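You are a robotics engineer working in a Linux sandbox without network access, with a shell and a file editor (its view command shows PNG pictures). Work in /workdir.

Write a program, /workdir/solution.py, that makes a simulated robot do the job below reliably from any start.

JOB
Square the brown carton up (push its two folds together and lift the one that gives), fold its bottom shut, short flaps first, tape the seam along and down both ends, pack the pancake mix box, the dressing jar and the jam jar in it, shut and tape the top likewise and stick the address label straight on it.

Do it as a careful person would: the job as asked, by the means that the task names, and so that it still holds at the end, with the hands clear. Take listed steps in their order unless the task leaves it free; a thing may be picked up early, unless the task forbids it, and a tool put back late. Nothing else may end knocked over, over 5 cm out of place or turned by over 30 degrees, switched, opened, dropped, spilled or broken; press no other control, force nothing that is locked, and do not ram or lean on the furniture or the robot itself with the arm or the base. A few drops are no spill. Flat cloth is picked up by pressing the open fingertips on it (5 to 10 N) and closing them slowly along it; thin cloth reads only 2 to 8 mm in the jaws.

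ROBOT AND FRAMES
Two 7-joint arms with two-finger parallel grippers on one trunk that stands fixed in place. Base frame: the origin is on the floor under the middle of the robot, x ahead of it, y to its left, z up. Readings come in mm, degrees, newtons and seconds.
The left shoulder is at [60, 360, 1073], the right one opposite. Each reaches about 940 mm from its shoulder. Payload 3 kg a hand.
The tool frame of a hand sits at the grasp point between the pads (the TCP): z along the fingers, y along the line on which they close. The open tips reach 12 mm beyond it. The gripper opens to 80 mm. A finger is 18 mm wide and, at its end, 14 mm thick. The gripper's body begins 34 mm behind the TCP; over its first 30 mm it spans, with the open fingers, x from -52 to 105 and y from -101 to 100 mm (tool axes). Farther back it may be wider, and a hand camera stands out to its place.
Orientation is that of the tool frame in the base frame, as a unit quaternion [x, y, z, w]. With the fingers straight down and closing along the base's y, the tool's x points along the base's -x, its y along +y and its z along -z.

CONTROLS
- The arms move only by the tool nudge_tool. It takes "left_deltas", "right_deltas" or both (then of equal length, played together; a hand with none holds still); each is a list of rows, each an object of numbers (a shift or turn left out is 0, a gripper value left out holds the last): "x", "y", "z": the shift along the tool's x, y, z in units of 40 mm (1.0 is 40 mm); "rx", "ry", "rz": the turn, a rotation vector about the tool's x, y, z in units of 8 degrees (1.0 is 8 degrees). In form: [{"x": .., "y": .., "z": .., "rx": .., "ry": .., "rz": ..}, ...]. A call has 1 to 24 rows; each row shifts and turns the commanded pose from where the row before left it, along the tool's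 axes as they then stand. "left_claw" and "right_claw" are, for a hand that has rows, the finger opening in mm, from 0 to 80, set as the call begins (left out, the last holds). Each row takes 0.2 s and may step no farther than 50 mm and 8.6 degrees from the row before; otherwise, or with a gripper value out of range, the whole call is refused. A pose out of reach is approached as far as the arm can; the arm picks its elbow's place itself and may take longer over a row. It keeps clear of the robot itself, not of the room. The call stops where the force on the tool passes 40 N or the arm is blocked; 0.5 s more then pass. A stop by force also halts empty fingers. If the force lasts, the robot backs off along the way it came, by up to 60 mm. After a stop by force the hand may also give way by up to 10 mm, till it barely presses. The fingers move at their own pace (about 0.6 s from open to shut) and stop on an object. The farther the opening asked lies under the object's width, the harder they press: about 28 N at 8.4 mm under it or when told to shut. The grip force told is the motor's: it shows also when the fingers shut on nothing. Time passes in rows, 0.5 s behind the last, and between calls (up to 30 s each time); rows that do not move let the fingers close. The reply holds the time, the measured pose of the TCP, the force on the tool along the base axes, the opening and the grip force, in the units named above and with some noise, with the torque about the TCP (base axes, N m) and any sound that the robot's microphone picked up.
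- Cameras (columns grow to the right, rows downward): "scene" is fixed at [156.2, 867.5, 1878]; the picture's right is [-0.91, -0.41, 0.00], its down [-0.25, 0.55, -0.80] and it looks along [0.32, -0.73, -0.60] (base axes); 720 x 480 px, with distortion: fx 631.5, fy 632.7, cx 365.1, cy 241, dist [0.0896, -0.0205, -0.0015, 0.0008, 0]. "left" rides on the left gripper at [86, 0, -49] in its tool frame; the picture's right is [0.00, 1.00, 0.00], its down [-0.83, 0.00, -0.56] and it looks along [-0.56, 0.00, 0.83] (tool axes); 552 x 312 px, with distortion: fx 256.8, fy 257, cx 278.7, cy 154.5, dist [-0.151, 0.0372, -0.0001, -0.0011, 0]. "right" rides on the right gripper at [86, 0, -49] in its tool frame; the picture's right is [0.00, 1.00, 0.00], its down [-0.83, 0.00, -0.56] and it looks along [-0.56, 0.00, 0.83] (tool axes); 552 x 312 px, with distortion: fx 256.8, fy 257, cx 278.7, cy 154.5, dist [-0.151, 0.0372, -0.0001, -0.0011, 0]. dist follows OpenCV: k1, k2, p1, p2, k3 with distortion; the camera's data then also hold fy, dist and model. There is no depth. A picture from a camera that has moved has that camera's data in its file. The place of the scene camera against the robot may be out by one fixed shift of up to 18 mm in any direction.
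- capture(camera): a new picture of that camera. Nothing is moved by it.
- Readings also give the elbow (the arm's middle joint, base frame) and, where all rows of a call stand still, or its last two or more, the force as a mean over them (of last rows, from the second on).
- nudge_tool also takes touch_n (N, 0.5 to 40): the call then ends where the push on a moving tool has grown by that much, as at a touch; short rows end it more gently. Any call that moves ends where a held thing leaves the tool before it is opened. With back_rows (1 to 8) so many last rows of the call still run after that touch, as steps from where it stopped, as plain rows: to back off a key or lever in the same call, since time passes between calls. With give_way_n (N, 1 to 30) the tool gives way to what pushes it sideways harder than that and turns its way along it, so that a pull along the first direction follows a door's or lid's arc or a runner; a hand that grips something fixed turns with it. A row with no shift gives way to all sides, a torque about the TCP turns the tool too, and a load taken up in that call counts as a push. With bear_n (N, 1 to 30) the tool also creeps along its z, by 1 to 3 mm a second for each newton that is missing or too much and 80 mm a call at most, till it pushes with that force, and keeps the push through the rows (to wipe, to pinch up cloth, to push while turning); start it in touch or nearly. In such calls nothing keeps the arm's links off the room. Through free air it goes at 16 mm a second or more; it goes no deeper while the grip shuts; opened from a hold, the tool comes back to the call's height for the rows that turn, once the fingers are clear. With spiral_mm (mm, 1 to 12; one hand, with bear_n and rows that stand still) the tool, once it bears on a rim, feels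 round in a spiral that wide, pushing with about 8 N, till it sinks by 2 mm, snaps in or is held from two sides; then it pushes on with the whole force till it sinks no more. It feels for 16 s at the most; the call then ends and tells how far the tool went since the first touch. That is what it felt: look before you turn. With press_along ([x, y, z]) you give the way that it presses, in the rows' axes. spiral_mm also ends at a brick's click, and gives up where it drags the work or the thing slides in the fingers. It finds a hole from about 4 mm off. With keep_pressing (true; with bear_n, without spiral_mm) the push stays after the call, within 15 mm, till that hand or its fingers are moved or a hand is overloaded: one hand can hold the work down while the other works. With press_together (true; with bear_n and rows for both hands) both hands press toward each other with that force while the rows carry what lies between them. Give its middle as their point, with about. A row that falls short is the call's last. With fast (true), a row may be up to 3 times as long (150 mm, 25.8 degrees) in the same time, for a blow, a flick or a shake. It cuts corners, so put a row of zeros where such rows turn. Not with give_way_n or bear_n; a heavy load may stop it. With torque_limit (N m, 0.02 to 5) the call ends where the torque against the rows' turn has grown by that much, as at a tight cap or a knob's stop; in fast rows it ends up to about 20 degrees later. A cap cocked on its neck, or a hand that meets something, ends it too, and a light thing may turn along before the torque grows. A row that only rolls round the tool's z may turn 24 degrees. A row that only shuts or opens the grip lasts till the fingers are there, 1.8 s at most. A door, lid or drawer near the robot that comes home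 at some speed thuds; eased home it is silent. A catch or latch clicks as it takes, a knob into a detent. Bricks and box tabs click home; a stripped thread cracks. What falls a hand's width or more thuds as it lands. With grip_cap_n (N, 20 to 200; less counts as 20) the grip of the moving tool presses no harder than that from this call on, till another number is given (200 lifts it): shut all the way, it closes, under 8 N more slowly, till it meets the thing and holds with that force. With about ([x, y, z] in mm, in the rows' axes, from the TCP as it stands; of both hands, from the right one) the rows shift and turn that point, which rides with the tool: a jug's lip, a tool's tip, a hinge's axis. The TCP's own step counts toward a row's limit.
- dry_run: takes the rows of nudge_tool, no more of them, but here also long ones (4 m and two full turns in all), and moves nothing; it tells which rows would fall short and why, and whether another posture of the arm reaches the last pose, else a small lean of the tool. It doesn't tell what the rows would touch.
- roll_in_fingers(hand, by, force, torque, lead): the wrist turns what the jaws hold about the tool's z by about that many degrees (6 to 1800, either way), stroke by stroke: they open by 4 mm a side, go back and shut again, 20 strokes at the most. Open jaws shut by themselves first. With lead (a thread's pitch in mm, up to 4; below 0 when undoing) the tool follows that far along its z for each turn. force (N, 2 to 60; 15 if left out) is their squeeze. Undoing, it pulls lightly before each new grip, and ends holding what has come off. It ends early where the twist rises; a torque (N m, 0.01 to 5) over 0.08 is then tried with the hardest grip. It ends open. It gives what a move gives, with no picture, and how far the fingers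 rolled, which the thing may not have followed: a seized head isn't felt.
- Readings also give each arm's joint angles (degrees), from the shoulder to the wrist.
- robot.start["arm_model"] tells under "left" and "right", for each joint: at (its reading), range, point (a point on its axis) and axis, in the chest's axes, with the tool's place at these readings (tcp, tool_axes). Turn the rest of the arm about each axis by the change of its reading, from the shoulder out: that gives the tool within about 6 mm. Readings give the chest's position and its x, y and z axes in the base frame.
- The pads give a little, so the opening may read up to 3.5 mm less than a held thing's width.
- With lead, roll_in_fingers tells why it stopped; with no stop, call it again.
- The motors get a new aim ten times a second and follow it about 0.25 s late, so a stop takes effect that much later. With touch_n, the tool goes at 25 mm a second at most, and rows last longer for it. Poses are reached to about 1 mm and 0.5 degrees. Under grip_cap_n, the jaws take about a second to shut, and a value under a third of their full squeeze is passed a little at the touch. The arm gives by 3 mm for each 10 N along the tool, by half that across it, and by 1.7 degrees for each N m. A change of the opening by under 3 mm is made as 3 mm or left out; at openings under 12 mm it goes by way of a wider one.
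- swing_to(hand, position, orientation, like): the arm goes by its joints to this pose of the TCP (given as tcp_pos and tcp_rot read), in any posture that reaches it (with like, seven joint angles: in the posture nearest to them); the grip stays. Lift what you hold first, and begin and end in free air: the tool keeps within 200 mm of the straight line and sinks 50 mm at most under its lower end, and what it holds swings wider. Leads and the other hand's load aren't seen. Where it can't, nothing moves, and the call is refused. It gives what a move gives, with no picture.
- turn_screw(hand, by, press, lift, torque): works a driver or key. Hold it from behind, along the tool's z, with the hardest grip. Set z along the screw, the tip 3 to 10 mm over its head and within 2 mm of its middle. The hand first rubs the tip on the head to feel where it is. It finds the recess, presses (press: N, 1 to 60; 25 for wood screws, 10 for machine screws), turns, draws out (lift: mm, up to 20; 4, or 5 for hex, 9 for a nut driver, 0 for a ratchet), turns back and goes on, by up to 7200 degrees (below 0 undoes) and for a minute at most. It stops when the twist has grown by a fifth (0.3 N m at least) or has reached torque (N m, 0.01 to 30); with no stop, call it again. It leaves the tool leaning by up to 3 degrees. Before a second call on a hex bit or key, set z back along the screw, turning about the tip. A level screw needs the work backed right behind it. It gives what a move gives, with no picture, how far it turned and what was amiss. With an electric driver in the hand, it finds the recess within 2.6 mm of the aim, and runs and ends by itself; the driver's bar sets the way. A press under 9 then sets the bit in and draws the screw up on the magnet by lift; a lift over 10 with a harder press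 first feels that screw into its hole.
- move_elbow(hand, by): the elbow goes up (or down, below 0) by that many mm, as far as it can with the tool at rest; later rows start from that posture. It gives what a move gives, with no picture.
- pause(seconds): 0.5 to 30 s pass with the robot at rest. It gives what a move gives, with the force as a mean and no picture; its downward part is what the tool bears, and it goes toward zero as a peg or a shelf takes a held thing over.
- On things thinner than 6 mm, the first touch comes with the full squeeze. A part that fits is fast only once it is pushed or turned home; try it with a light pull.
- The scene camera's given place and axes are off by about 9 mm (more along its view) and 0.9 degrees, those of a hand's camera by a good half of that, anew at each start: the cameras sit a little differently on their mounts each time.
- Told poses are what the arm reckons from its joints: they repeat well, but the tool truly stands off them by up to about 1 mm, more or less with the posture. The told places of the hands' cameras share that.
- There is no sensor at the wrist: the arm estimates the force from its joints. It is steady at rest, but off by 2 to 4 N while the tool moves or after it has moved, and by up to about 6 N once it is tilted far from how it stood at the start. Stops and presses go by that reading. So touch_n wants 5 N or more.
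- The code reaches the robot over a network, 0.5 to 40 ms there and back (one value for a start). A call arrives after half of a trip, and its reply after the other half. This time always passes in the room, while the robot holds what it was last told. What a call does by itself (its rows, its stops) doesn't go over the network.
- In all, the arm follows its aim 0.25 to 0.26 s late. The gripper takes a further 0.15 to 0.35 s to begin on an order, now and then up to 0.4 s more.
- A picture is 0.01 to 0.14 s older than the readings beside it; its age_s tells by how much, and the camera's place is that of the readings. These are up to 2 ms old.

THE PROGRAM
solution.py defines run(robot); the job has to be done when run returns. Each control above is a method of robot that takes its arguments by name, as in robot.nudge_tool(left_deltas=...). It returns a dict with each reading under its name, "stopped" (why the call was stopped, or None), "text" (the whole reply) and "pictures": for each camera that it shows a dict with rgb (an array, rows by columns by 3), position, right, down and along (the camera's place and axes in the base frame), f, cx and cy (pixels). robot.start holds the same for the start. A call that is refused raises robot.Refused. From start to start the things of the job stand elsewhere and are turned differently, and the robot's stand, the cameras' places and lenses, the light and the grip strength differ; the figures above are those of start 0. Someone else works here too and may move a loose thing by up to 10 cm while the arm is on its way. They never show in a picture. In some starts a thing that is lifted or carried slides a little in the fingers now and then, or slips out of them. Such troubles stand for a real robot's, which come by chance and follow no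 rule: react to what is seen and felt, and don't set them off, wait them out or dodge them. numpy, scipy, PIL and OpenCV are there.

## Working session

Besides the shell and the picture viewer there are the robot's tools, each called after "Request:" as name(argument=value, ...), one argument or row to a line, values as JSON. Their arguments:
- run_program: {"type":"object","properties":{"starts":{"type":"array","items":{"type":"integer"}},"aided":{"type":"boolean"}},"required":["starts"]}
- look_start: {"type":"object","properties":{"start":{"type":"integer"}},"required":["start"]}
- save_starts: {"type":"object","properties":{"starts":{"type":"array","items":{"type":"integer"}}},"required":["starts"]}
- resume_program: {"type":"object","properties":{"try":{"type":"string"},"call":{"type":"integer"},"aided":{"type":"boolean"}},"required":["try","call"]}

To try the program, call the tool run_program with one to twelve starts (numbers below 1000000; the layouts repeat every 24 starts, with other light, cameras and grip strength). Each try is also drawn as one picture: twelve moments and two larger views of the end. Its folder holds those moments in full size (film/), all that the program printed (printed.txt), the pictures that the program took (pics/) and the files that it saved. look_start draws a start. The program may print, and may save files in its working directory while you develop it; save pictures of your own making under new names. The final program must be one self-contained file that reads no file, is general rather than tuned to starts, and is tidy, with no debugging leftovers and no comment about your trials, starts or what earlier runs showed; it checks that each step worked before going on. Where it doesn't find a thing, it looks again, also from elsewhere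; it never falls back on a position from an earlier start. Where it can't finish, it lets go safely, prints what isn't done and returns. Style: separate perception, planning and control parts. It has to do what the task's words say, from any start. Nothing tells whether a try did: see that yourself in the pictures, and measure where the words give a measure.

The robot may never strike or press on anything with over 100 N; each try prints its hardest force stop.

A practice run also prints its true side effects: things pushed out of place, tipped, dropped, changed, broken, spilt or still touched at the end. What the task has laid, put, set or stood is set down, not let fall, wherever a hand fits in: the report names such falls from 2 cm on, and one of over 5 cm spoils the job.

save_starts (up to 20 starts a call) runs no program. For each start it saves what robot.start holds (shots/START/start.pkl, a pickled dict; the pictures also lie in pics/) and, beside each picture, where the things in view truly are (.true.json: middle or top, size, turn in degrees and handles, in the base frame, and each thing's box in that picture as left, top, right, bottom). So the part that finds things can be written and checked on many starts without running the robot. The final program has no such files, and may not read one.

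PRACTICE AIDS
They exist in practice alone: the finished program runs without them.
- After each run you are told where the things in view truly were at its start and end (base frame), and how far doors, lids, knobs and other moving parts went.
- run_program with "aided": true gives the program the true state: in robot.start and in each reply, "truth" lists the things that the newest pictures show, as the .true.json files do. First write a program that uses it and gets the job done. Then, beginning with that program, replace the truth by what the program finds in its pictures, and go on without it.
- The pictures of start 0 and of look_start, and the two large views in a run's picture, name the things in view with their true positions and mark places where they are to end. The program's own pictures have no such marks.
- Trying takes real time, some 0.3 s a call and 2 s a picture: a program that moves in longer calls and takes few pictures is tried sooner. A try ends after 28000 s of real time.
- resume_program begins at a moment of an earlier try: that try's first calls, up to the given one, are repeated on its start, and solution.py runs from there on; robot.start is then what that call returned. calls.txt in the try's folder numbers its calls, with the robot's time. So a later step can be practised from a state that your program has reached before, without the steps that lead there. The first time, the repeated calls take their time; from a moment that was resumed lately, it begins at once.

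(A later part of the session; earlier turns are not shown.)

Request:
run_program(
  starts=[96,97,98,99,101,103,105,107,108,112,114,117],
)

```text
start 96: the program ran to its end; ended at 1448 s after 665 calls; force stops 0; side effects: none; picture: runs/094_start96/film.png
truly, at the start (base frame, mm): brown carton middle [740.0, -252.0, 742.0], turned -101.0 degrees; pancake mix box middle [627.0, -73.0, 761.0], turned -150.0 degrees; brown carton inside top [696.0, -243.0, 818.0], turned -101.0 degrees; dressing jar middle [825.0, -71.0, 772.0], turned 68.0 degrees; jam jar middle [775.0, 23.0, 772.0], turned -4.0 degrees; address label middle [674.0, -591.0, 815.0], turned -107.0 degrees; brown carton back bottom flap middle [623.0, -382.0, 751.0], turned to 0.0 degrees (shut 90.0, open 0.0); brown carton right bottom flap middle [621.0, -412.0, 744.0], turned to -0.0 degrees (shut 90.0, open 0.0); brown carton back wall middle [710.0, -399.0, 751.0], turned to 178.0 degrees (shut 90.0, open 0.0); brown carton front bottom flap middle [653.0, -235.0, 742.0], turned to 0.0 degrees (shut 90.0, open 0.0); brown carton left bottom flap middle [663.0, -206.0, 748.0], turned to 0.0 degrees (shut 90.0, open 0.0); label feeder middle [699.0, -598.0, 777.0], turned -107.0 degrees; brown carton back top flap middle [797.0, -417.0, 751.0], turned to 0.0 degrees (shut 90.0, open 0.0); brown carton left wall middle [746.0, -223.0, 748.0], turned to 2.0 degrees (shut 90.0, open 0.0); brown carton front top flap middle [827.0, -270.0, 742.0], turned to 0.0 degrees (shut 90.0, open 0.0)
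truly, at the end (base frame, mm): brown carton middle [648.0, -286.0, 792.0], turned 180.0 degrees; pancake mix box middle [647.0, -208.0, 764.0], turned 89.0 degrees; brown carton inside top [649.0, -210.0, 748.0], turned 180.0 degrees; dressing jar middle [704.0, -210.0, 780.0], turned 74.0 degrees; jam jar middle [592.0, -211.0, 780.0], turned 147.0 degrees; address label middle [652.0, -172.0, 845.0], turned -90.0 degrees; label feeder middle [699.0, -599.0, 777.0], turned -107.0 degrees; brown carton right top flap middle [577.0, -208.0, 839.0], turned to 90.0 degrees (shut 90.0, open 0.0); brown carton front top flap middle [649.0, -248.0, 843.0], turned to 90.1 degrees (shut 90.0, open 0.0)
truly, parts that move: brown carton back bottom flap turns from 90 (shut) to 0 (open) degrees: 0 at the start, -1.7 to 90.3 on the way, 90 at the end; brown carton right bottom flap turns from 90 (shut) to 0 (open) degrees: -0 at the start, -0.1 to 109.5 on the way, 89.7 at the end; brown carton back wall turns from 90 (shut) to 0 (open) degrees: 178 at the start, 45 to 178 on the way, 92.3 at the end; brown carton front bottom flap turns from 90 (shut) to 0 (open) degrees: 0 at the start, -0.9 to 90.3 on the way, 90 at the end; brown carton left bottom flap turns from 90 (shut) to 0 (open) degrees: 0 at the start, 0 to 105.9 on the way, 89.7 at the end; brown carton back top flap turns from 90 (shut) to 0 (open) degrees: 0 at the start, -96.9 to 90.3 on the way, 90.3 at the end; brown carton left wall turns from 90 (shut) to 0 (open) degrees: 2 at the start, 2 to 135 on the way, 87.7 at the end; brown carton front top flap turns from 90 (shut) to 0 (open) degrees: 0 at the start, -98.2 to 90.3 on the way, 90.1 at the end

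start 97: the program ran to its end; ended at 1607 s after 754 calls; force stops 1, the hardest at 40 N; side effects: none; picture: runs/094_start97/film.png
truly, at the start (base frame, mm): brown carton middle [647.0, -283.0, 742.0], turned -81.0 degrees; pancake mix box middle [620.0, -51.0, 761.0], turned -74.0 degrees; brown carton inside top [603.0, -290.0, 818.0], turned -81.0 degrees; dressing jar middle [750.0, -15.0, 772.0], turned -46.0 degrees; jam jar middle [732.0, -99.0, 772.0], turned -108.0 degrees; address label middle [657.0, -616.0, 815.0], turned -76.0 degrees; brown carton back bottom flap middle [582.0, -445.0, 751.0], turned to 0.0 degrees (shut 90.0, open 0.0); brown carton right bottom flap middle [591.0, -474.0, 744.0], turned to -0.0 degrees (shut 90.0, open 0.0); brown carton back wall middle [670.0, -431.0, 751.0], turned to 178.0 degrees (shut 90.0, open 0.0); brown carton front bottom flap middle [559.0, -297.0, 742.0], turned to 0.0 degrees (shut 90.0, open 0.0); label feeder middle [682.0, -609.0, 777.0], turned -76.0 degrees; brown carton left bottom flap middle [558.0, -267.0, 748.0], turned to 0.0 degrees (shut 90.0, open 0.0); leaflet middle [947.0, -93.0, 885.0], turned -93.0 degrees; brown carton left wall middle [642.0, -253.0, 748.0], turned to 2.0 degrees (shut 90.0, open 0.0); brown carton left top flap middle [726.0, -240.0, 748.0], turned to 0.0 degrees (shut 90.0, open 0.0); brown carton back top flap middle [758.0, -417.0, 751.0], turned to 0.0 degrees (shut 90.0, open 0.0)
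truly, at the end (base frame, mm): brown carton middle [645.0, -284.0, 792.0], turned 177.0 degrees; dressing jar middle [704.0, -211.0, 780.0], turned -65.0 degrees; address label middle [653.0, -171.0, 845.0], turned -92.0 degrees; label feeder middle [682.0, -609.0, 777.0], turned -76.0 degrees; brown carton front top flap middle [647.0, -246.0, 843.0], turned to 90.1 degrees (shut 90.0, open 0.0); brown carton right top flap middle [578.0, -202.0, 839.0], turned to 90.0 degrees (shut 90.0, open 0.0)
truly, parts that move: brown carton back bottom flap turns from 90 (shut) to 0 (open) degrees: 0 at the start, -2.2 to 90.3 on the way, 90 at the end; brown carton right bottom flap turns from 90 (shut) to 0 (open) degrees: -0 at the start, -0.1 to 110.6 on the way, 89.7 at the end; brown carton back wall turns from 90 (shut) to 0 (open) degrees: 178 at the start, 45 to 178 on the way, 92.1 at the end; brown carton front bottom flap turns from 90 (shut) to 0 (open) degrees: 0 at the start, -1.4 to 90.3 on the way, 90 at the end; brown carton left bottom flap turns from 90 (shut) to 0 (open) degrees: 0 at the start, 0 to 104.6 on the way, 89.7 at the end; brown carton left wall turns from 90 (shut) to 0 (open) degrees: 2 at the start, 2 to 135 on the way, 87.9 at the end; brown carton left top flap turns from 90 (shut) to 0 (open) degrees: 0 at the start, -0.7 to 109.7 on the way, 90 at the end; brown carton back top flap turns from 90 (shut) to 0 (open) degrees: 0 at the start, -97.3 to 90.3 on the way, 90.3 at the end

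start 98: the program ran to its end; ended at 1576 s after 710 calls; force stops 0; side effects: none; picture: runs/094_start98/film.png
truly, at the start (base frame, mm): brown carton middle [660.0, -272.0, 742.0], turned -73.0 degrees; pancake mix box middle [751.0, 20.0, 761.0], turned -179.0 degrees; brown carton inside top [618.0, -285.0, 818.0], turned -73.0 degrees; dressing jar middle [776.0, -77.0, 772.0], turned 52.0 degrees; jam jar middle [620.0, -77.0, 772.0], turned -162.0 degrees; address label middle [688.0, -606.0, 815.0], turned -81.0 degrees; brown carton front bottom flap middle [575.0, -297.0, 742.0], turned to 0.0 degrees (shut 90.0, open 0.0); brown carton left bottom flap middle [570.0, -268.0, 748.0], turned to 0.0 degrees (shut 90.0, open 0.0); brown carton back bottom flap middle [618.0, -441.0, 751.0], turned to 0.0 degrees (shut 90.0, open 0.0); brown carton right bottom flap middle [631.0, -469.0, 744.0], turned to -0.0 degrees (shut 90.0, open 0.0); brown carton left wall middle [652.0, -243.0, 748.0], turned to 2.0 degrees (shut 90.0, open 0.0); brown carton back wall middle [703.0, -416.0, 751.0], turned to 178.0 degrees (shut 90.0, open 0.0)
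truly, at the end (base frame, mm): brown carton middle [646.0, -281.0, 792.0], turned 178.0 degrees; pancake mix box middle [647.0, -203.0, 764.0], turned -92.0 degrees; dressing jar middle [706.0, -207.0, 780.0], turned -7.0 degrees; address label middle [650.0, -164.0, 845.0], turned -92.0 degrees; brown carton front top flap middle [648.0, -243.0, 843.0], turned to 90.1 degrees (shut 90.0, open 0.0); brown carton right top flap middle [578.0, -200.0, 839.0], turned to 89.9 degrees (shut 90.0, open 0.0); label feeder middle [714.0, -602.0, 777.0], turned -81.0 degrees
truly, parts that move: brown carton front bottom flap turns from 90 (shut) to 0 (open) degrees: 0 at the start, -1.5 to 90.3 on the way, 90 at the end; brown carton left bottom flap turns from 90 (shut) to 0 (open) degrees: 0 at the start, 0 to 110.3 on the way, 89.7 at the end; brown carton back bottom flap turns from 90 (shut) to 0 (open) degrees: 0 at the start, -2.1 to 90.3 on the way, 90 at the end; brown carton right bottom flap turns from 90 (shut) to 0 (open) degrees: -0 at the start, -0.1 to 109.2 on the way, 89.7 at the end; brown carton left wall turns from 90 (shut) to 0 (open) degrees: 2 at the start, 2 to 135 on the way, 88.2 at the end; brown carton back wall turns from 90 (shut) to 0 (open) degrees: 178 at the start, 45 to 178 on the way, 91.8 at the end; brown carton back top flap turns from 90 (shut) to 0 (open) degrees: 0 at the start, -97.4 to 90.3 on the way, 90.2 at the end; brown carton front top flap turns from 90 (shut) to 0 (open) degrees: 0 at the start, -97.4 to 90.3 on the way, 90.1 at the end

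start 99: the program ran to its end; ended at 1771 s after 829 calls; force stops 0; side effects: none; picture: runs/094_start99/film.png
truly, at the start (base frame, mm): brown carton middle [665.0, -228.0, 742.0], turned -91.0 degrees; pancake mix box middle [639.0, 30.0, 761.0], turned 61.0 degrees; brown carton inside top [621.0, -228.0, 818.0], turned -91.0 degrees; dressing jar middle [672.0, -77.0, 772.0], turned 80.0 degrees; jam jar middle [811.0, -58.0, 772.0], turned 18.0 degrees; address label middle [715.0, -578.0, 815.0], turned -97.0 degrees; brown carton back bottom flap middle [574.0, -377.0, 751.0], turned to 0.0 degrees (shut 90.0, open 0.0); brown carton right bottom flap middle [578.0, -407.0, 744.0], turned to -0.0 degrees (shut 90.0, open 0.0); brown carton back wall middle [663.0, -378.0, 751.0], turned to 178.0 degrees (shut 90.0, open 0.0); brown carton right wall middle [663.0, -408.0, 744.0], turned to 2.0 degrees (shut 90.0, open 0.0); brown carton front bottom flap middle [576.0, -227.0, 742.0], turned to 0.0 degrees (shut 90.0, open 0.0); leaflet middle [963.0, -92.0, 885.0], turned -88.0 degrees; brown carton left bottom flap middle [581.0, -197.0, 748.0], turned to 0.0 degrees (shut 90.0, open 0.0); brown carton left wall middle [666.0, -198.0, 748.0], turned to 2.0 degrees (shut 90.0, open 0.0); brown carton left top flap middle [751.0, -199.0, 748.0], turned to 0.0 degrees (shut 90.0, open 0.0); brown carton front top flap middle [754.0, -229.0, 742.0], turned to 0.0 degrees (shut 90.0, open 0.0)
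truly, at the end (base frame, mm): brown carton middle [647.0, -283.0, 792.0], turned 179.0 degrees; dressing jar middle [708.0, -208.0, 780.0], turned 111.0 degrees; jam jar middle [591.0, -201.0, 780.0], turned -33.0 degrees; address label middle [654.0, -169.0, 845.0], turned -92.0 degrees; brown carton front top flap middle [648.0, -245.0, 843.0], turned to 90.1 degrees (shut 90.0, open 0.0); brown carton right top flap middle [579.0, -204.0, 839.0], turned to 89.9 degrees (shut 90.0, open 0.0)
truly, parts that move: brown carton back bottom flap turns from 90 (shut) to 0 (open) degrees: 0 at the start, -2.1 to 90.3 on the way, 90 at the end; brown carton right bottom flap turns from 90 (shut) to 0 (open) degrees: -0 at the start, -0.1 to 110.5 on the way, 89.7 at the end; brown carton back wall turns from 90 (shut) to 0 (open) degrees: 178 at the start, 45 to 178 on the way, 91 at the end; brown carton right wall turns from 90 (shut) to 0 (open) degrees: 2 at the start, 2 to 135 on the way, 89 at the end; brown carton front bottom flap turns from 90 (shut) to 0 (open) degrees: 0 at the start, -1.9 to 90.3 on the way, 90 at the end; brown carton left bottom flap turns from 90 (shut) to 0 (open) degrees: 0 at the start, 0 to 109.2 on the way, 89.7 at the end; brown carton left wall turns from 90 (shut) to 0 (open) degrees: 2 at the start, 2 to 135 on the way, 89 at the end; brown carton left top flap turns from 90 (shut) to 0 (open) degrees: 0 at the start, -1.3 to 110 on the way, 89.9 at the end

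start 101: the program ran to its end; ended at 946 s after 438 calls; force stops 0; side effects: none; picture: runs/094_start101/film.png
truly, at the start (base frame, mm): brown carton middle [681.0, -242.0, 742.0], turned -102.0 degrees; pancake mix box middle [648.0, -35.0, 761.0], turned 104.0 degrees; brown carton inside top [637.0, -233.0, 818.0], turned -102.0 degrees; dressing jar middle [801.0, -81.0, 772.0], turned 121.0 degrees; jam jar middle [775.0, 87.0, 772.0], turned 156.0 degrees; address label middle [646.0, -572.0, 815.0], turned -94.0 degrees; brown carton back bottom flap middle [563.0, -371.0, 751.0], turned to 0.0 degrees (shut 90.0, open 0.0); brown carton right bottom flap middle [561.0, -401.0, 744.0], turned to -0.0 degrees (shut 90.0, open 0.0); brown carton front bottom flap middle [594.0, -224.0, 742.0], turned to 0.0 degrees (shut 90.0, open 0.0); brown carton back wall middle [650.0, -389.0, 751.0], turned to 178.0 degrees (shut 90.0, open 0.0); brown carton right wall middle [644.0, -419.0, 744.0], turned to 2.0 degrees (shut 90.0, open 0.0); brown carton left bottom flap middle [604.0, -196.0, 748.0], turned to 0.0 degrees (shut 90.0, open 0.0); label feeder middle [672.0, -574.0, 777.0], turned -94.0 degrees; brown carton left wall middle [687.0, -213.0, 748.0], turned to 2.0 degrees (shut 90.0, open 0.0); brown carton back top flap middle [737.0, -407.0, 751.0], turned to 0.0 degrees (shut 90.0, open 0.0)
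truly, at the end (base frame, mm): brown carton middle [653.0, -295.0, 792.0], turned -180.0 degrees; pancake mix box middle [652.0, -217.0, 765.0], turned 91.0 degrees; brown carton inside top [653.0, -218.0, 748.0], turned -180.0 degrees; dressing jar middle [710.0, -216.0, 780.0], turned 88.0 degrees; jam jar middle [769.0, 36.0, 772.0], turned 155.0 degrees; address label middle [646.0, -572.0, 815.0], turned -94.0 degrees; brown carton left top flap middle [758.0, -217.0, 877.0], turned to -1.2 degrees (shut 90.0, open 0.0); brown carton back top flap middle [646.0, -106.0, 857.0], turned to -68.6 degrees (shut 90.0, open 0.0); brown carton front top flap middle [654.0, -330.0, 857.0], turned to -68.1 degrees (shut 90.0, open 0.0); brown carton left wall middle [757.0, -217.0, 792.0], turned to 87.7 degrees (shut 90.0, open 0.0); brown carton right top flap middle [543.0, -219.0, 877.0], turned to 0.0 degrees (shut 90.0, open 0.0); brown carton back wall middle [646.0, -141.0, 792.0], turned to 92.3 degrees (shut 90.0, open 0.0); leaflet middle [946.0, -184.0, 885.0], turned -94.0 degrees; brown carton left bottom flap middle [719.0, -219.0, 745.0], turned to 89.7 degrees (shut 90.0, open 0.0); brown carton front bottom flap middle [653.0, -256.0, 742.0], turned to 90.0 degrees (shut 90.0, open 0.0); brown carton back bottom flap middle [647.0, -179.0, 742.0], turned to 90.0 degrees (shut 90.0, open 0.0)
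truly, parts that move: brown carton back bottom flap turns from 90 (shut) to 0 (open) degrees: 0 at the start, -1.6 to 90.3 on the way, 90 at the end; brown carton right bottom flap turns from 90 (shut) to 0 (open) degrees: -0 at the start, -0 to 111 on the way, 89.7 at the end; brown carton front bottom flap turns from 90 (shut) to 0 (open) degrees: 0 at the start, -0.7 to 90.3 on the way, 90 at the end; brown carton back wall turns from 90 (shut) to 0 (open) degrees: 178 at the start, 45 to 178 on the way, 92.3 at the end; brown carton right wall turns from 90 (shut) to 0 (open) degrees: 2 at the start, 2 to 135 on the way, 87.7 at the end; brown carton left bottom flap turns from 90 (shut) to 0 (open) degrees: 0 at the start, 0 to 105.3 on the way, 89.7 at the end; brown carton left wall turns from 90 (shut) to 0 (open) degrees: 2 at the start, 2 to 135 on the way, 87.7 at the end; brown carton back top flap turns from 90 (shut) to 0 (open) degrees: 0 at the start, -97.8 to 11.3 on the way, -68.6 at the end
Stopped because the carton is not to be seen.  Not done: pack the goods; raise the top flaps; shut and tape its top; put the tape gun back; stick the label on.

start 103: the program ran to its end; ended at 1716 s after 783 calls; force stops 0; side effects: none; picture: runs/094_start103/film.png
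truly, at the start (base frame, mm): brown carton middle [707.0, -255.0, 742.0], turned -90.0 degrees; pancake mix box middle [638.0, 47.0, 761.0], turned -108.0 degrees; brown carton inside top [662.0, -255.0, 818.0], turned -90.0 degrees; dressing jar middle [617.0, -99.0, 772.0], turned -44.0 degrees; jam jar middle [784.0, 63.0, 772.0], turned 93.0 degrees; address label middle [687.0, -615.0, 815.0], turned -90.0 degrees; brown carton back bottom flap middle [618.0, -405.0, 751.0], turned to 0.0 degrees (shut 90.0, open 0.0); brown carton front bottom flap middle [618.0, -255.0, 742.0], turned to 0.0 degrees (shut 90.0, open 0.0); brown carton right bottom flap middle [622.0, -435.0, 744.0], turned to -0.0 degrees (shut 90.0, open 0.0); brown carton left bottom flap middle [622.0, -225.0, 748.0], turned to 0.0 degrees (shut 90.0, open 0.0); brown carton back wall middle [707.0, -405.0, 751.0], turned to 178.0 degrees (shut 90.0, open 0.0); brown carton right wall middle [707.0, -435.0, 744.0], turned to 2.0 degrees (shut 90.0, open 0.0); brown carton left wall middle [707.0, -225.0, 748.0], turned to 2.0 degrees (shut 90.0, open 0.0); leaflet middle [971.0, -120.0, 885.0], turned -90.0 degrees
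truly, at the end (base frame, mm): brown carton middle [646.0, -282.0, 792.0], turned 178.0 degrees; dressing jar middle [704.0, -210.0, 780.0], turned 27.0 degrees; jam jar middle [588.0, -205.0, 780.0], turned -81.0 degrees; address label middle [653.0, -171.0, 845.0], turned -93.0 degrees; brown carton front top flap middle [647.0, -244.0, 843.0], turned to 90.1 degrees (shut 90.0, open 0.0); brown carton right top flap middle [577.0, -202.0, 839.0], turned to 89.9 degrees (shut 90.0, open 0.0); label feeder middle [713.0, -615.0, 777.0], turned -90.0 degrees
truly, parts that move: brown carton back bottom flap turns from 90 (shut) to 0 (open) degrees: 0 at the start, -1.7 to 90.3 on the way, 90 at the end; brown carton front bottom flap turns from 90 (shut) to 0 (open) degrees: 0 at the start, -1.3 to 90.3 on the way, 90 at the end; brown carton right bottom flap turns from 90 (shut) to 0 (open) degrees: -0 at the start, -0.1 to 109.7 on the way, 89.7 at the end; brown carton left bottom flap turns from 90 (shut) to 0 (open) degrees: 0 at the start, 0 to 104.6 on the way, 89.7 at the end; brown carton back wall turns from 90 (shut) to 0 (open) degrees: 178 at the start, 45.1 to 178 on the way, 92.3 at the end; brown carton right wall turns from 90 (shut) to 0 (open) degrees: 2 at the start, 2 to 134.9 on the way, 87.7 at the end; brown carton left wall turns from 90 (shut) to 0 (open) degrees: 2 at the start, 2 to 134.9 on the way, 87.7 at the end; brown carton back top flap turns from 90 (shut) to 0 (open) degrees: 0 at the start, -97.9 to 90.3 on the way, 90.2 at the end

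start 105: the program ran to its end; ended at 1606 s after 715 calls; force stops 1, the hardest at 40 N; side effects: none; picture: runs/094_start105/film.png
truly, at the start (base frame, mm): brown carton middle [707.0, -255.0, 742.0], turned -90.0 degrees; pancake mix box middle [657.0, -83.0, 761.0], turned -139.0 degrees; brown carton inside top [662.0, -255.0, 818.0], turned -90.0 degrees; dressing jar middle [826.0, 21.0, 772.0], turned 108.0 degrees; jam jar middle [693.0, 88.0, 772.0], turned 3.0 degrees; address label middle [687.0, -615.0, 815.0], turned -90.0 degrees; brown carton back bottom flap middle [618.0, -405.0, 751.0], turned to 0.0 degrees (shut 90.0, open 0.0); brown carton right bottom flap middle [622.0, -435.0, 744.0], turned to -0.0 degrees (shut 90.0, open 0.0); brown carton left wall middle [707.0, -225.0, 748.0], turned to 2.0 degrees (shut 90.0, open 0.0); leaflet middle [971.0, -120.0, 885.0], turned -90.0 degrees; brown carton left bottom flap middle [622.0, -225.0, 748.0], turned to 0.0 degrees (shut 90.0, open 0.0); brown carton front bottom flap middle [618.0, -255.0, 742.0], turned to 0.0 degrees (shut 90.0, open 0.0); brown carton left top flap middle [792.0, -225.0, 748.0], turned to 0.0 degrees (shut 90.0, open 0.0); brown carton back wall middle [707.0, -405.0, 751.0], turned to 178.0 degrees (shut 90.0, open 0.0); brown carton right wall middle [707.0, -435.0, 744.0], turned to 2.0 degrees (shut 90.0, open 0.0); brown carton front top flap middle [796.0, -255.0, 742.0], turned to 0.0 degrees (shut 90.0, open 0.0)
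truly, at the end (base frame, mm): brown carton middle [648.0, -282.0, 792.0], turned 179.0 degrees; pancake mix box middle [648.0, -206.0, 764.0], turned -91.0 degrees; brown carton inside top [650.0, -206.0, 748.0], turned 179.0 degrees; dressing jar middle [710.0, -208.0, 780.0], turned 79.0 degrees; jam jar middle [592.0, -205.0, 780.0], turned 87.0 degrees; address label middle [657.0, -168.0, 845.0], turned -91.0 degrees; brown carton front top flap middle [649.0, -244.0, 843.0], turned to 90.1 degrees (shut 90.0, open 0.0); brown carton right top flap middle [579.0, -203.0, 839.0], turned to 90.0 degrees (shut 90.0, open 0.0); label feeder middle [713.0, -615.0, 777.0], turned -90.0 degrees
truly, parts that move: brown carton back bottom flap turns from 90 (shut) to 0 (open) degrees: 0 at the start, -1.8 to 90.3 on the way, 90 at the end; brown carton right bottom flap turns from 90 (shut) to 0 (open) degrees: -0 at the start, -0.1 to 109.5 on the way, 89.7 at the end; brown carton left wall turns from 90 (shut) to 0 (open) degrees: 2 at the start, 2 to 134.5 on the way, 87.9 at the end; brown carton left bottom flap turns from 90 (shut) to 0 (open) degrees: 0 at the start, 0 to 104.1 on the way, 89.7 at the end; brown carton front bottom flap turns from 90 (shut) to 0 (open) degrees: 0 at the start, 0 to 90.3 on the way, 90 at the end; brown carton left top flap turns from 90 (shut) to 0 (open) degrees: 0 at the start, -1.4 to 109.3 on the way, 90 at the end; brown carton back wall turns from 90 (shut) to 0 (open) degrees: 178 at the start, 45.5 to 178 on the way, 92.1 at the end; brown carton right wall turns from 90 (shut) to 0 (open) degrees: 2 at the start, 2 to 134.5 on the way, 87.9 at the end

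start 107: the program ran to its end; ended at 1526 s after 691 calls; force stops 0; side effects: none; picture: runs/094_start107/film.png
truly, at the start (base frame, mm): brown carton middle [707.0, -255.0, 742.0], turned -90.0 degrees; pancake mix box middle [578.0, 11.0, 761.0], turned 94.0 degrees; brown carton inside top [662.0, -255.0, 818.0], turned -90.0 degrees; dressing jar middle [779.0, -50.0, 772.0], turned 37.0 degrees; jam jar middle [723.0, 80.0, 772.0], turned -146.0 degrees; address label middle [687.0, -615.0, 815.0], turned -90.0 degrees; brown carton back bottom flap middle [618.0, -405.0, 751.0], turned to 0.0 degrees (shut 90.0, open 0.0); brown carton back wall middle [707.0, -405.0, 751.0], turned to 178.0 degrees (shut 90.0, open 0.0); brown carton front bottom flap middle [618.0, -255.0, 742.0], turned to 0.0 degrees (shut 90.0, open 0.0); brown carton left bottom flap middle [622.0, -225.0, 748.0], turned to 0.0 degrees (shut 90.0, open 0.0); label feeder middle [713.0, -615.0, 777.0], turned -90.0 degrees
truly, at the end (base frame, mm): brown carton middle [647.0, -288.0, 792.0], turned 179.0 degrees; pancake mix box middle [647.0, -210.0, 764.0], turned 90.0 degrees; brown carton inside top [649.0, -211.0, 748.0], turned 179.0 degrees; dressing jar middle [706.0, -204.0, 780.0], turned 89.0 degrees; jam jar middle [590.0, -209.0, 780.0], turned 59.0 degrees; address label middle [655.0, -174.0, 845.0], turned -91.0 degrees; brown carton front top flap middle [648.0, -250.0, 843.0], turned to 90.1 degrees (shut 90.0, open 0.0); brown carton right top flap middle [577.0, -208.0, 839.0], turned to 90.0 degrees (shut 90.0, open 0.0); label feeder middle [713.0, -615.0, 777.0], turned -90.0 degrees
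truly, parts that move: brown carton back bottom flap turns from 90 (shut) to 0 (open) degrees: 0 at the start, -1 to 90.3 on the way, 90 at the end; brown carton back wall turns from 90 (shut) to 0 (open) degrees: 178 at the start, 45 to 178 on the way, 92.3 at the end; brown carton front bottom flap turns from 90 (shut) to 0 (open) degrees: 0 at the start, -0.1 to 90.3 on the way, 90 at the end; brown carton left bottom flap turns from 90 (shut) to 0 (open) degrees: 0 at the start, 0 to 105 on the way, 89.7 at the end; brown carton back top flap turns from 90 (shut) to 0 (open) degrees: 0 at the start, -97.7 to 90.3 on the way, 90.3 at the end; brown carton left wall turns from 90 (shut) to 0 (open) degrees: 2 at the start, 2 to 135 on the way, 87.7 at the end; brown carton left top flap turns from 90 (shut) to 0 (open) degrees: 0 at the start, -1.5 to 108.9 on the way, 90 at the end; brown carton front top flap turns from 90 (shut) to 0 (open) degrees: 0 at the start, -98.1 to 90.3 on the way, 90.1 at the end

start 108: the program ran to its end; ended at 1471 s after 671 calls; force stops 0; side effects: none; picture: runs/094_start108/film.png
truly, at the start (base frame, mm): brown carton middle [659.0, -230.0, 742.0], turned -91.0 degrees; pancake mix box middle [613.0, -52.0, 761.0], turned 0.0 degrees; brown carton inside top [614.0, -229.0, 818.0], turned -91.0 degrees; dressing jar middle [806.0, -34.0, 772.0], turned 122.0 degrees; jam jar middle [630.0, 37.0, 772.0], turned -76.0 degrees; address label middle [688.0, -590.0, 815.0], turned -88.0 degrees; brown carton back bottom flap middle [569.0, -379.0, 751.0], turned to 0.0 degrees (shut 90.0, open 0.0); brown carton right bottom flap middle [572.0, -409.0, 744.0], turned to -0.0 degrees (shut 90.0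, open 0.0); brown carton front bottom flap middle [570.0, -229.0, 742.0], turned to 0.0 degrees (shut 90.0, open 0.0); brown carton left bottom flap middle [574.0, -199.0, 748.0], turned to 0.0 degrees (shut 90.0, open 0.0); brown carton back wall middle [657.0, -380.0, 751.0], turned to 178.0 degrees (shut 90.0, open 0.0); brown carton right wall middle [657.0, -410.0, 744.0], turned to 2.0 degrees (shut 90.0, open 0.0); brown carton left wall middle [659.0, -200.0, 748.0], turned to 2.0 degrees (shut 90.0, open 0.0); brown carton left top flap middle [744.0, -201.0, 748.0], turned to 0.0 degrees (shut 90.0, open 0.0); brown carton back top flap middle [746.0, -381.0, 751.0], turned to 0.0 degrees (shut 90.0, open 0.0); brown carton right top flap middle [742.0, -411.0, 744.0], turned to -0.0 degrees (shut 90.0, open 0.0)
truly, at the end (base frame, mm): brown carton middle [645.0, -281.0, 792.0], turned 178.0 degrees; pancake mix box middle [646.0, -204.0, 764.0], turned -93.0 degrees; brown carton inside top [649.0, -205.0, 748.0], turned 178.0 degrees; dressing jar middle [705.0, -207.0, 780.0], turned 116.0 degrees; jam jar middle [588.0, -197.0, 780.0], turned 24.0 degrees; address label middle [649.0, -167.0, 845.0], turned -93.0 degrees; brown carton front top flap middle [647.0, -243.0, 843.0], turned to 90.1 degrees (shut 90.0, open 0.0); label feeder middle [714.0, -589.0, 777.0], turned -88.0 degrees; brown carton right top flap middle [578.0, -201.0, 839.0], turned to 89.9 degrees (shut 90.0, open 0.0)
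truly, parts that move: brown carton back bottom flap turns from 90 (shut) to 0 (open) degrees: 0 at the start, -1.7 to 90.3 on the way, 90 at the end; brown carton right bottom flap turns from 90 (shut) to 0 (open) degrees: -0 at the start, -0.1 to 108.2 on the way, 89.7 at the end; brown carton front bottom flap turns from 90 (shut) to 0 (open) degrees: 0 at the start, -2.8 to 90.3 on the way, 90 at the end; brown carton left bottom flap turns from 90 (shut) to 0 (open) degrees: 0 at the start, 0 to 109.9 on the way, 89.7 at the end; brown carton back wall turns from 90 (shut) to 0 (open) degrees: 178 at the start, 45 to 178 on the way, 91.9 at the end; brown carton right wall turns from 90 (shut) to 0 (open) degrees: 2 at the start, 2 to 135 on the way, 88.1 at the end; brown carton left wall turns from 90 (shut) to 0 (open) degrees: 2 at the start, 2 to 135 on the way, 88.1 at the end; brown carton left top flap turns from 90 (shut) to 0 (open) degrees: 0 at the start, -1 to 109 on the way, 89.9 at the end

start 112: the program ran to its end; ended at 1774 s after 809 calls; force stops 2, the hardest at 40 N; side effects: none; picture: runs/094_start112/film.png
truly, at the start (base frame, mm): pancake mix box middle [802.0, -12.0, 761.0], turned 102.0 degrees; brown carton inside top [635.0, -228.0, 818.0], turned -81.0 degrees; dressing jar middle [611.0, 5.0, 772.0], turned -25.0 degrees; jam jar middle [703.0, -24.0, 772.0], turned 148.0 degrees; address label middle [651.0, -586.0, 815.0], turned -117.0 degrees; brown carton back bottom flap middle [615.0, -383.0, 751.0], turned to 0.0 degrees (shut 90.0, open 0.0); brown carton right bottom flap middle [623.0, -412.0, 744.0], turned to -0.0 degrees (shut 90.0, open 0.0); brown carton front bottom flap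 middle [591.0, -235.0, 742.0], turned to 0.0 degrees (shut 90.0, open 0.0); brown carton left bottom flap middle [590.0, -205.0, 748.0], turned to 0.0 degrees (shut 90.0, open 0.0); brown carton back wall middle [702.0, -369.0, 751.0], turned to 178.0 degrees (shut 90.0, open 0.0); brown carton right wall middle [707.0, -399.0, 744.0], turned to 2.0 degrees (shut 90.0, open 0.0); label feeder middle [674.0, -598.0, 777.0], turned -117.0 degrees; brown carton left wall middle [674.0, -191.0, 748.0], turned to 2.0 degrees (shut 90.0, open 0.0)
truly, at the end (base frame, mm): brown carton middle [644.0, -276.0, 792.0], turned 177.0 degrees; pancake mix box middle [646.0, -201.0, 764.0], turned 87.0 degrees; dressing jar middle [706.0, -203.0, 780.0], turned -6.0 degrees; jam jar middle [584.0, -197.0, 780.0], turned 13.0 degrees; address label middle [653.0, -167.0, 845.0], turned -94.0 degrees; label feeder middle [675.0, -599.0, 777.0], turned -117.0 degrees; brown carton front top flap middle [646.0, -238.0, 843.0], turned to 90.1 degrees (shut 90.0, open 0.0); brown carton right top flap middle [576.0, -195.0, 839.0], turned to 89.9 degrees (shut 90.0, open 0.0)
truly, parts that move: brown carton back bottom flap turns from 90 (shut) to 0 (open) degrees: 0 at the start, -0.8 to 90.3 on the way, 90 at the end; brown carton right bottom flap turns from 90 (shut) to 0 (open) degrees: -0 at the start, -0.2 to 108.8 on the way, 89.7 at the end; brown carton front bottom flap turns from 90 (shut) to 0 (open) degrees: 0 at the start, -0.7 to 90.3 on the way, 90 at the end; brown carton left bottom flap turns from 90 (shut) to 0 (open) degrees: 0 at the start, 0 to 105.6 on the way, 89.7 at the end; brown carton back wall turns from 90 (shut) to 0 (open) degrees: 178 at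 the start, 45 to 178 on the way, 92.1 at the end; brown carton right wall turns from 90 (shut) to 0 (open) degrees: 2 at the start, 2 to 135 on the way, 87.9 at the end; brown carton left wall turns from 90 (shut) to 0 (open) degrees: 2 at the start, 2 to 135 on the way, 87.9 at the end; brown carton right top flap turns from 90 (shut) to 0 (open) degrees: -0 at the start, -0 to 108.3 on the way, 89.9 at the end

start 114: the program ran to its end; ended at 144 s after 78 calls; force stops 0; side effects: none; picture: runs/094_start114/film.png
truly, at the start (base frame, mm): brown carton middle [664.0, -209.0, 742.0], turned -78.0 degrees; pancake mix box middle [614.0, -4.0, 761.0], turned -79.0 degrees; brown carton inside top [620.0, -218.0, 818.0], turned -78.0 degrees; dressing jar middle [795.0, -48.0, 772.0], turned 93.0 degrees; jam jar middle [715.0, 15.0, 772.0], turned 140.0 degrees; address label middle [637.0, -576.0, 815.0], turned -97.0 degrees; brown carton back bottom flap middle [608.0, -374.0, 751.0], turned to 0.0 degrees (shut 90.0, open 0.0); brown carton right bottom flap middle [618.0, -402.0, 744.0], turned to -0.0 degrees (shut 90.0, open 0.0); brown carton front bottom flap middle [577.0, -227.0, 742.0], turned to 0.0 degrees (shut 90.0, open 0.0); brown carton left bottom flap middle [575.0, -197.0, 748.0], turned to 0.0 degrees (shut 90.0, open 0.0); brown carton back wall middle [695.0, -356.0, 751.0], turned to 178.0 degrees (shut 90.0, open 0.0); brown carton left wall middle [658.0, -179.0, 748.0], turned to 2.0 degrees (shut 90.0, open 0.0); label feeder middle [663.0, -579.0, 777.0], turned -97.0 degrees; brown carton back top flap middle [782.0, -338.0, 751.0], turned to 0.0 degrees (shut 90.0, open 0.0); brown carton front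 top flap middle [751.0, -191.0, 742.0], turned to 0.0 degrees (shut 90.0, open 0.0); brown carton left top flap middle [741.0, -162.0, 748.0], turned to 0.0 degrees (shut 90.0, open 0.0)
truly, at the end (base frame, mm): brown carton middle [664.0, -209.0, 742.0], turned -78.0 degrees; pancake mix box middle [602.0, 66.0, 761.0], turned -109.0 degrees; brown carton inside top [620.0, -218.0, 818.0], turned -78.0 degrees; dressing jar middle [795.0, -48.0, 772.0], turned 93.0 degrees; jam jar middle [753.0, 80.0, 772.0], turned 138.0 degrees; address label middle [637.0, -576.0, 815.0], turned -97.0 degrees; label feeder middle [663.0, -579.0, 777.0], turned -97.0 degrees; brown carton back bottom flap middle [608.0, -374.0, 751.0], turned to 0.0 degrees (shut 90.0, open 0.0)
truly, parts that move: brown carton back bottom flap turns from 90 (shut) to 0 (open) degrees: 0 at the start, 0 to 0 on the way, 0 at the end; brown carton right bottom flap turns from 90 (shut) to 0 (open) degrees: -0 at the start, -0 to -0 on the way, -0 at the end; brown carton front bottom flap turns from 90 (shut) to 0 (open) degrees: 0 at the start, 0 to 0 on the way, 0 at the end; brown carton left bottom flap turns from 90 (shut) to 0 (open) degrees: 0 at the start, 0 to 0 on the way, 0 at the end; brown carton back wall turns from 90 (shut) to 0 (open) degrees: 178 at the start, 178 to 178 on the way, 178 at the end; brown carton left wall turns from 90 (shut) to 0 (open) degrees: 2 at the start, 2 to 2 on the way, 2 at the end; brown carton back top flap turns from 90 (shut) to 0 (open) degrees: 0 at the start, 0 to 0 on the way, 0 at the end; brown carton front top flap turns from 90 (shut) to 0 (open) degrees: 0 at the start, 0 to 0 on the way, 0 at the end
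Stopped because the dressing jar cannot be shifted.  Not done: square the carton up; stand it on its top; shut and tape its bottom; put the tape gun aside; turn the carton over; open its top out; pack the goods; raise the top flaps; shut and tape its top; put the tape gun back; stick the label on.

start 117: the program ran to its end; ended at 1681 s after 758 calls; force stops 0; side effects: none; picture: runs/094_start117/film.png
truly, at the start (base frame, mm): brown carton middle [656.0, -264.0, 742.0], turned -67.0 degrees; pancake mix box middle [696.0, 43.0, 761.0], turned 90.0 degrees; brown carton inside top [615.0, -281.0, 818.0], turned -67.0 degrees; dressing jar middle [817.0, 80.0, 772.0], turned -142.0 degrees; jam jar middle [774.0, -73.0, 772.0], turned 9.0 degrees; address label middle [628.0, -643.0, 815.0], turned -115.0 degrees; brown carton back bottom flap middle [632.0, -436.0, 751.0], turned to 0.0 degrees (shut 90.0, open 0.0); brown carton front bottom flap middle [574.0, -298.0, 742.0], turned to 0.0 degrees (shut 90.0, open 0.0); brown carton back wall middle [714.0, -402.0, 751.0], turned to 178.0 degrees (shut 90.0, open 0.0); brown carton left bottom flap middle [566.0, -269.0, 748.0], turned to 0.0 degrees (shut 90.0, open 0.0); label feeder middle [652.0, -654.0, 777.0], turned -115.0 degrees; brown carton left wall middle [644.0, -236.0, 748.0], turned to 2.0 degrees (shut 90.0, open 0.0); brown carton back top flap middle [796.0, -368.0, 751.0], turned to 0.0 degrees (shut 90.0, open 0.0); brown carton front top flap middle [738.0, -229.0, 742.0], turned to 0.0 degrees (shut 90.0, open 0.0); brown carton left top flap middle [723.0, -203.0, 748.0], turned to 0.0 degrees (shut 90.0, open 0.0)
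truly, at the end (base frame, mm): brown carton middle [650.0, -283.0, 792.0], turned 178.0 degrees; pancake mix box middle [651.0, -204.0, 764.0], turned 89.0 degrees; dressing jar middle [709.0, -211.0, 780.0], turned -78.0 degrees; jam jar middle [596.0, -204.0, 780.0], turned -170.0 degrees; address label middle [656.0, -169.0, 845.0], turned -92.0 degrees; label feeder middle [652.0, -654.0, 777.0], turned -116.0 degrees; brown carton front top flap middle [651.0, -244.0, 843.0], turned to 90.1 degrees (shut 90.0, open 0.0); brown carton right top flap middle [581.0, -202.0, 839.0], turned to 89.9 degrees (shut 90.0, open 0.0)
truly, parts that move: brown carton back bottom flap turns from 90 (shut) to 0 (open) degrees: 0 at the start, -1.4 to 90.3 on the way, 90 at the end; brown carton front bottom flap turns from 90 (shut) to 0 (open) degrees: 0 at the start, -1.9 to 90.3 on the way, 90 at the end; brown carton back wall turns from 90 (shut) to 0 (open) degrees: 178 at the start, 45 to 178 on the way, 92.3 at the end; brown carton left bottom flap turns from 90 (shut) to 0 (open) degrees: 0 at the start, 0 to 108 on the way, 89.7 at the end; brown carton left wall turns from 90 (shut) to 0 (open) degrees: 2 at the start, 2 to 135 on the way, 87.7 at the end; brown carton back top flap turns from 90 (shut) to 0 (open) degrees: 0 at the start, -97.8 to 90.3 on the way, 90.2 at the end; brown carton front top flap turns from 90 (shut) to 0 (open) degrees: 0 at the start, -97.7 to 90.3 on the way, 90.1 at the end; brown carton left top flap turns from 90 (shut) to 0 (open) degrees: 0 at the start, -1.4 to 109.6 on the way, 89.9 at the end
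```

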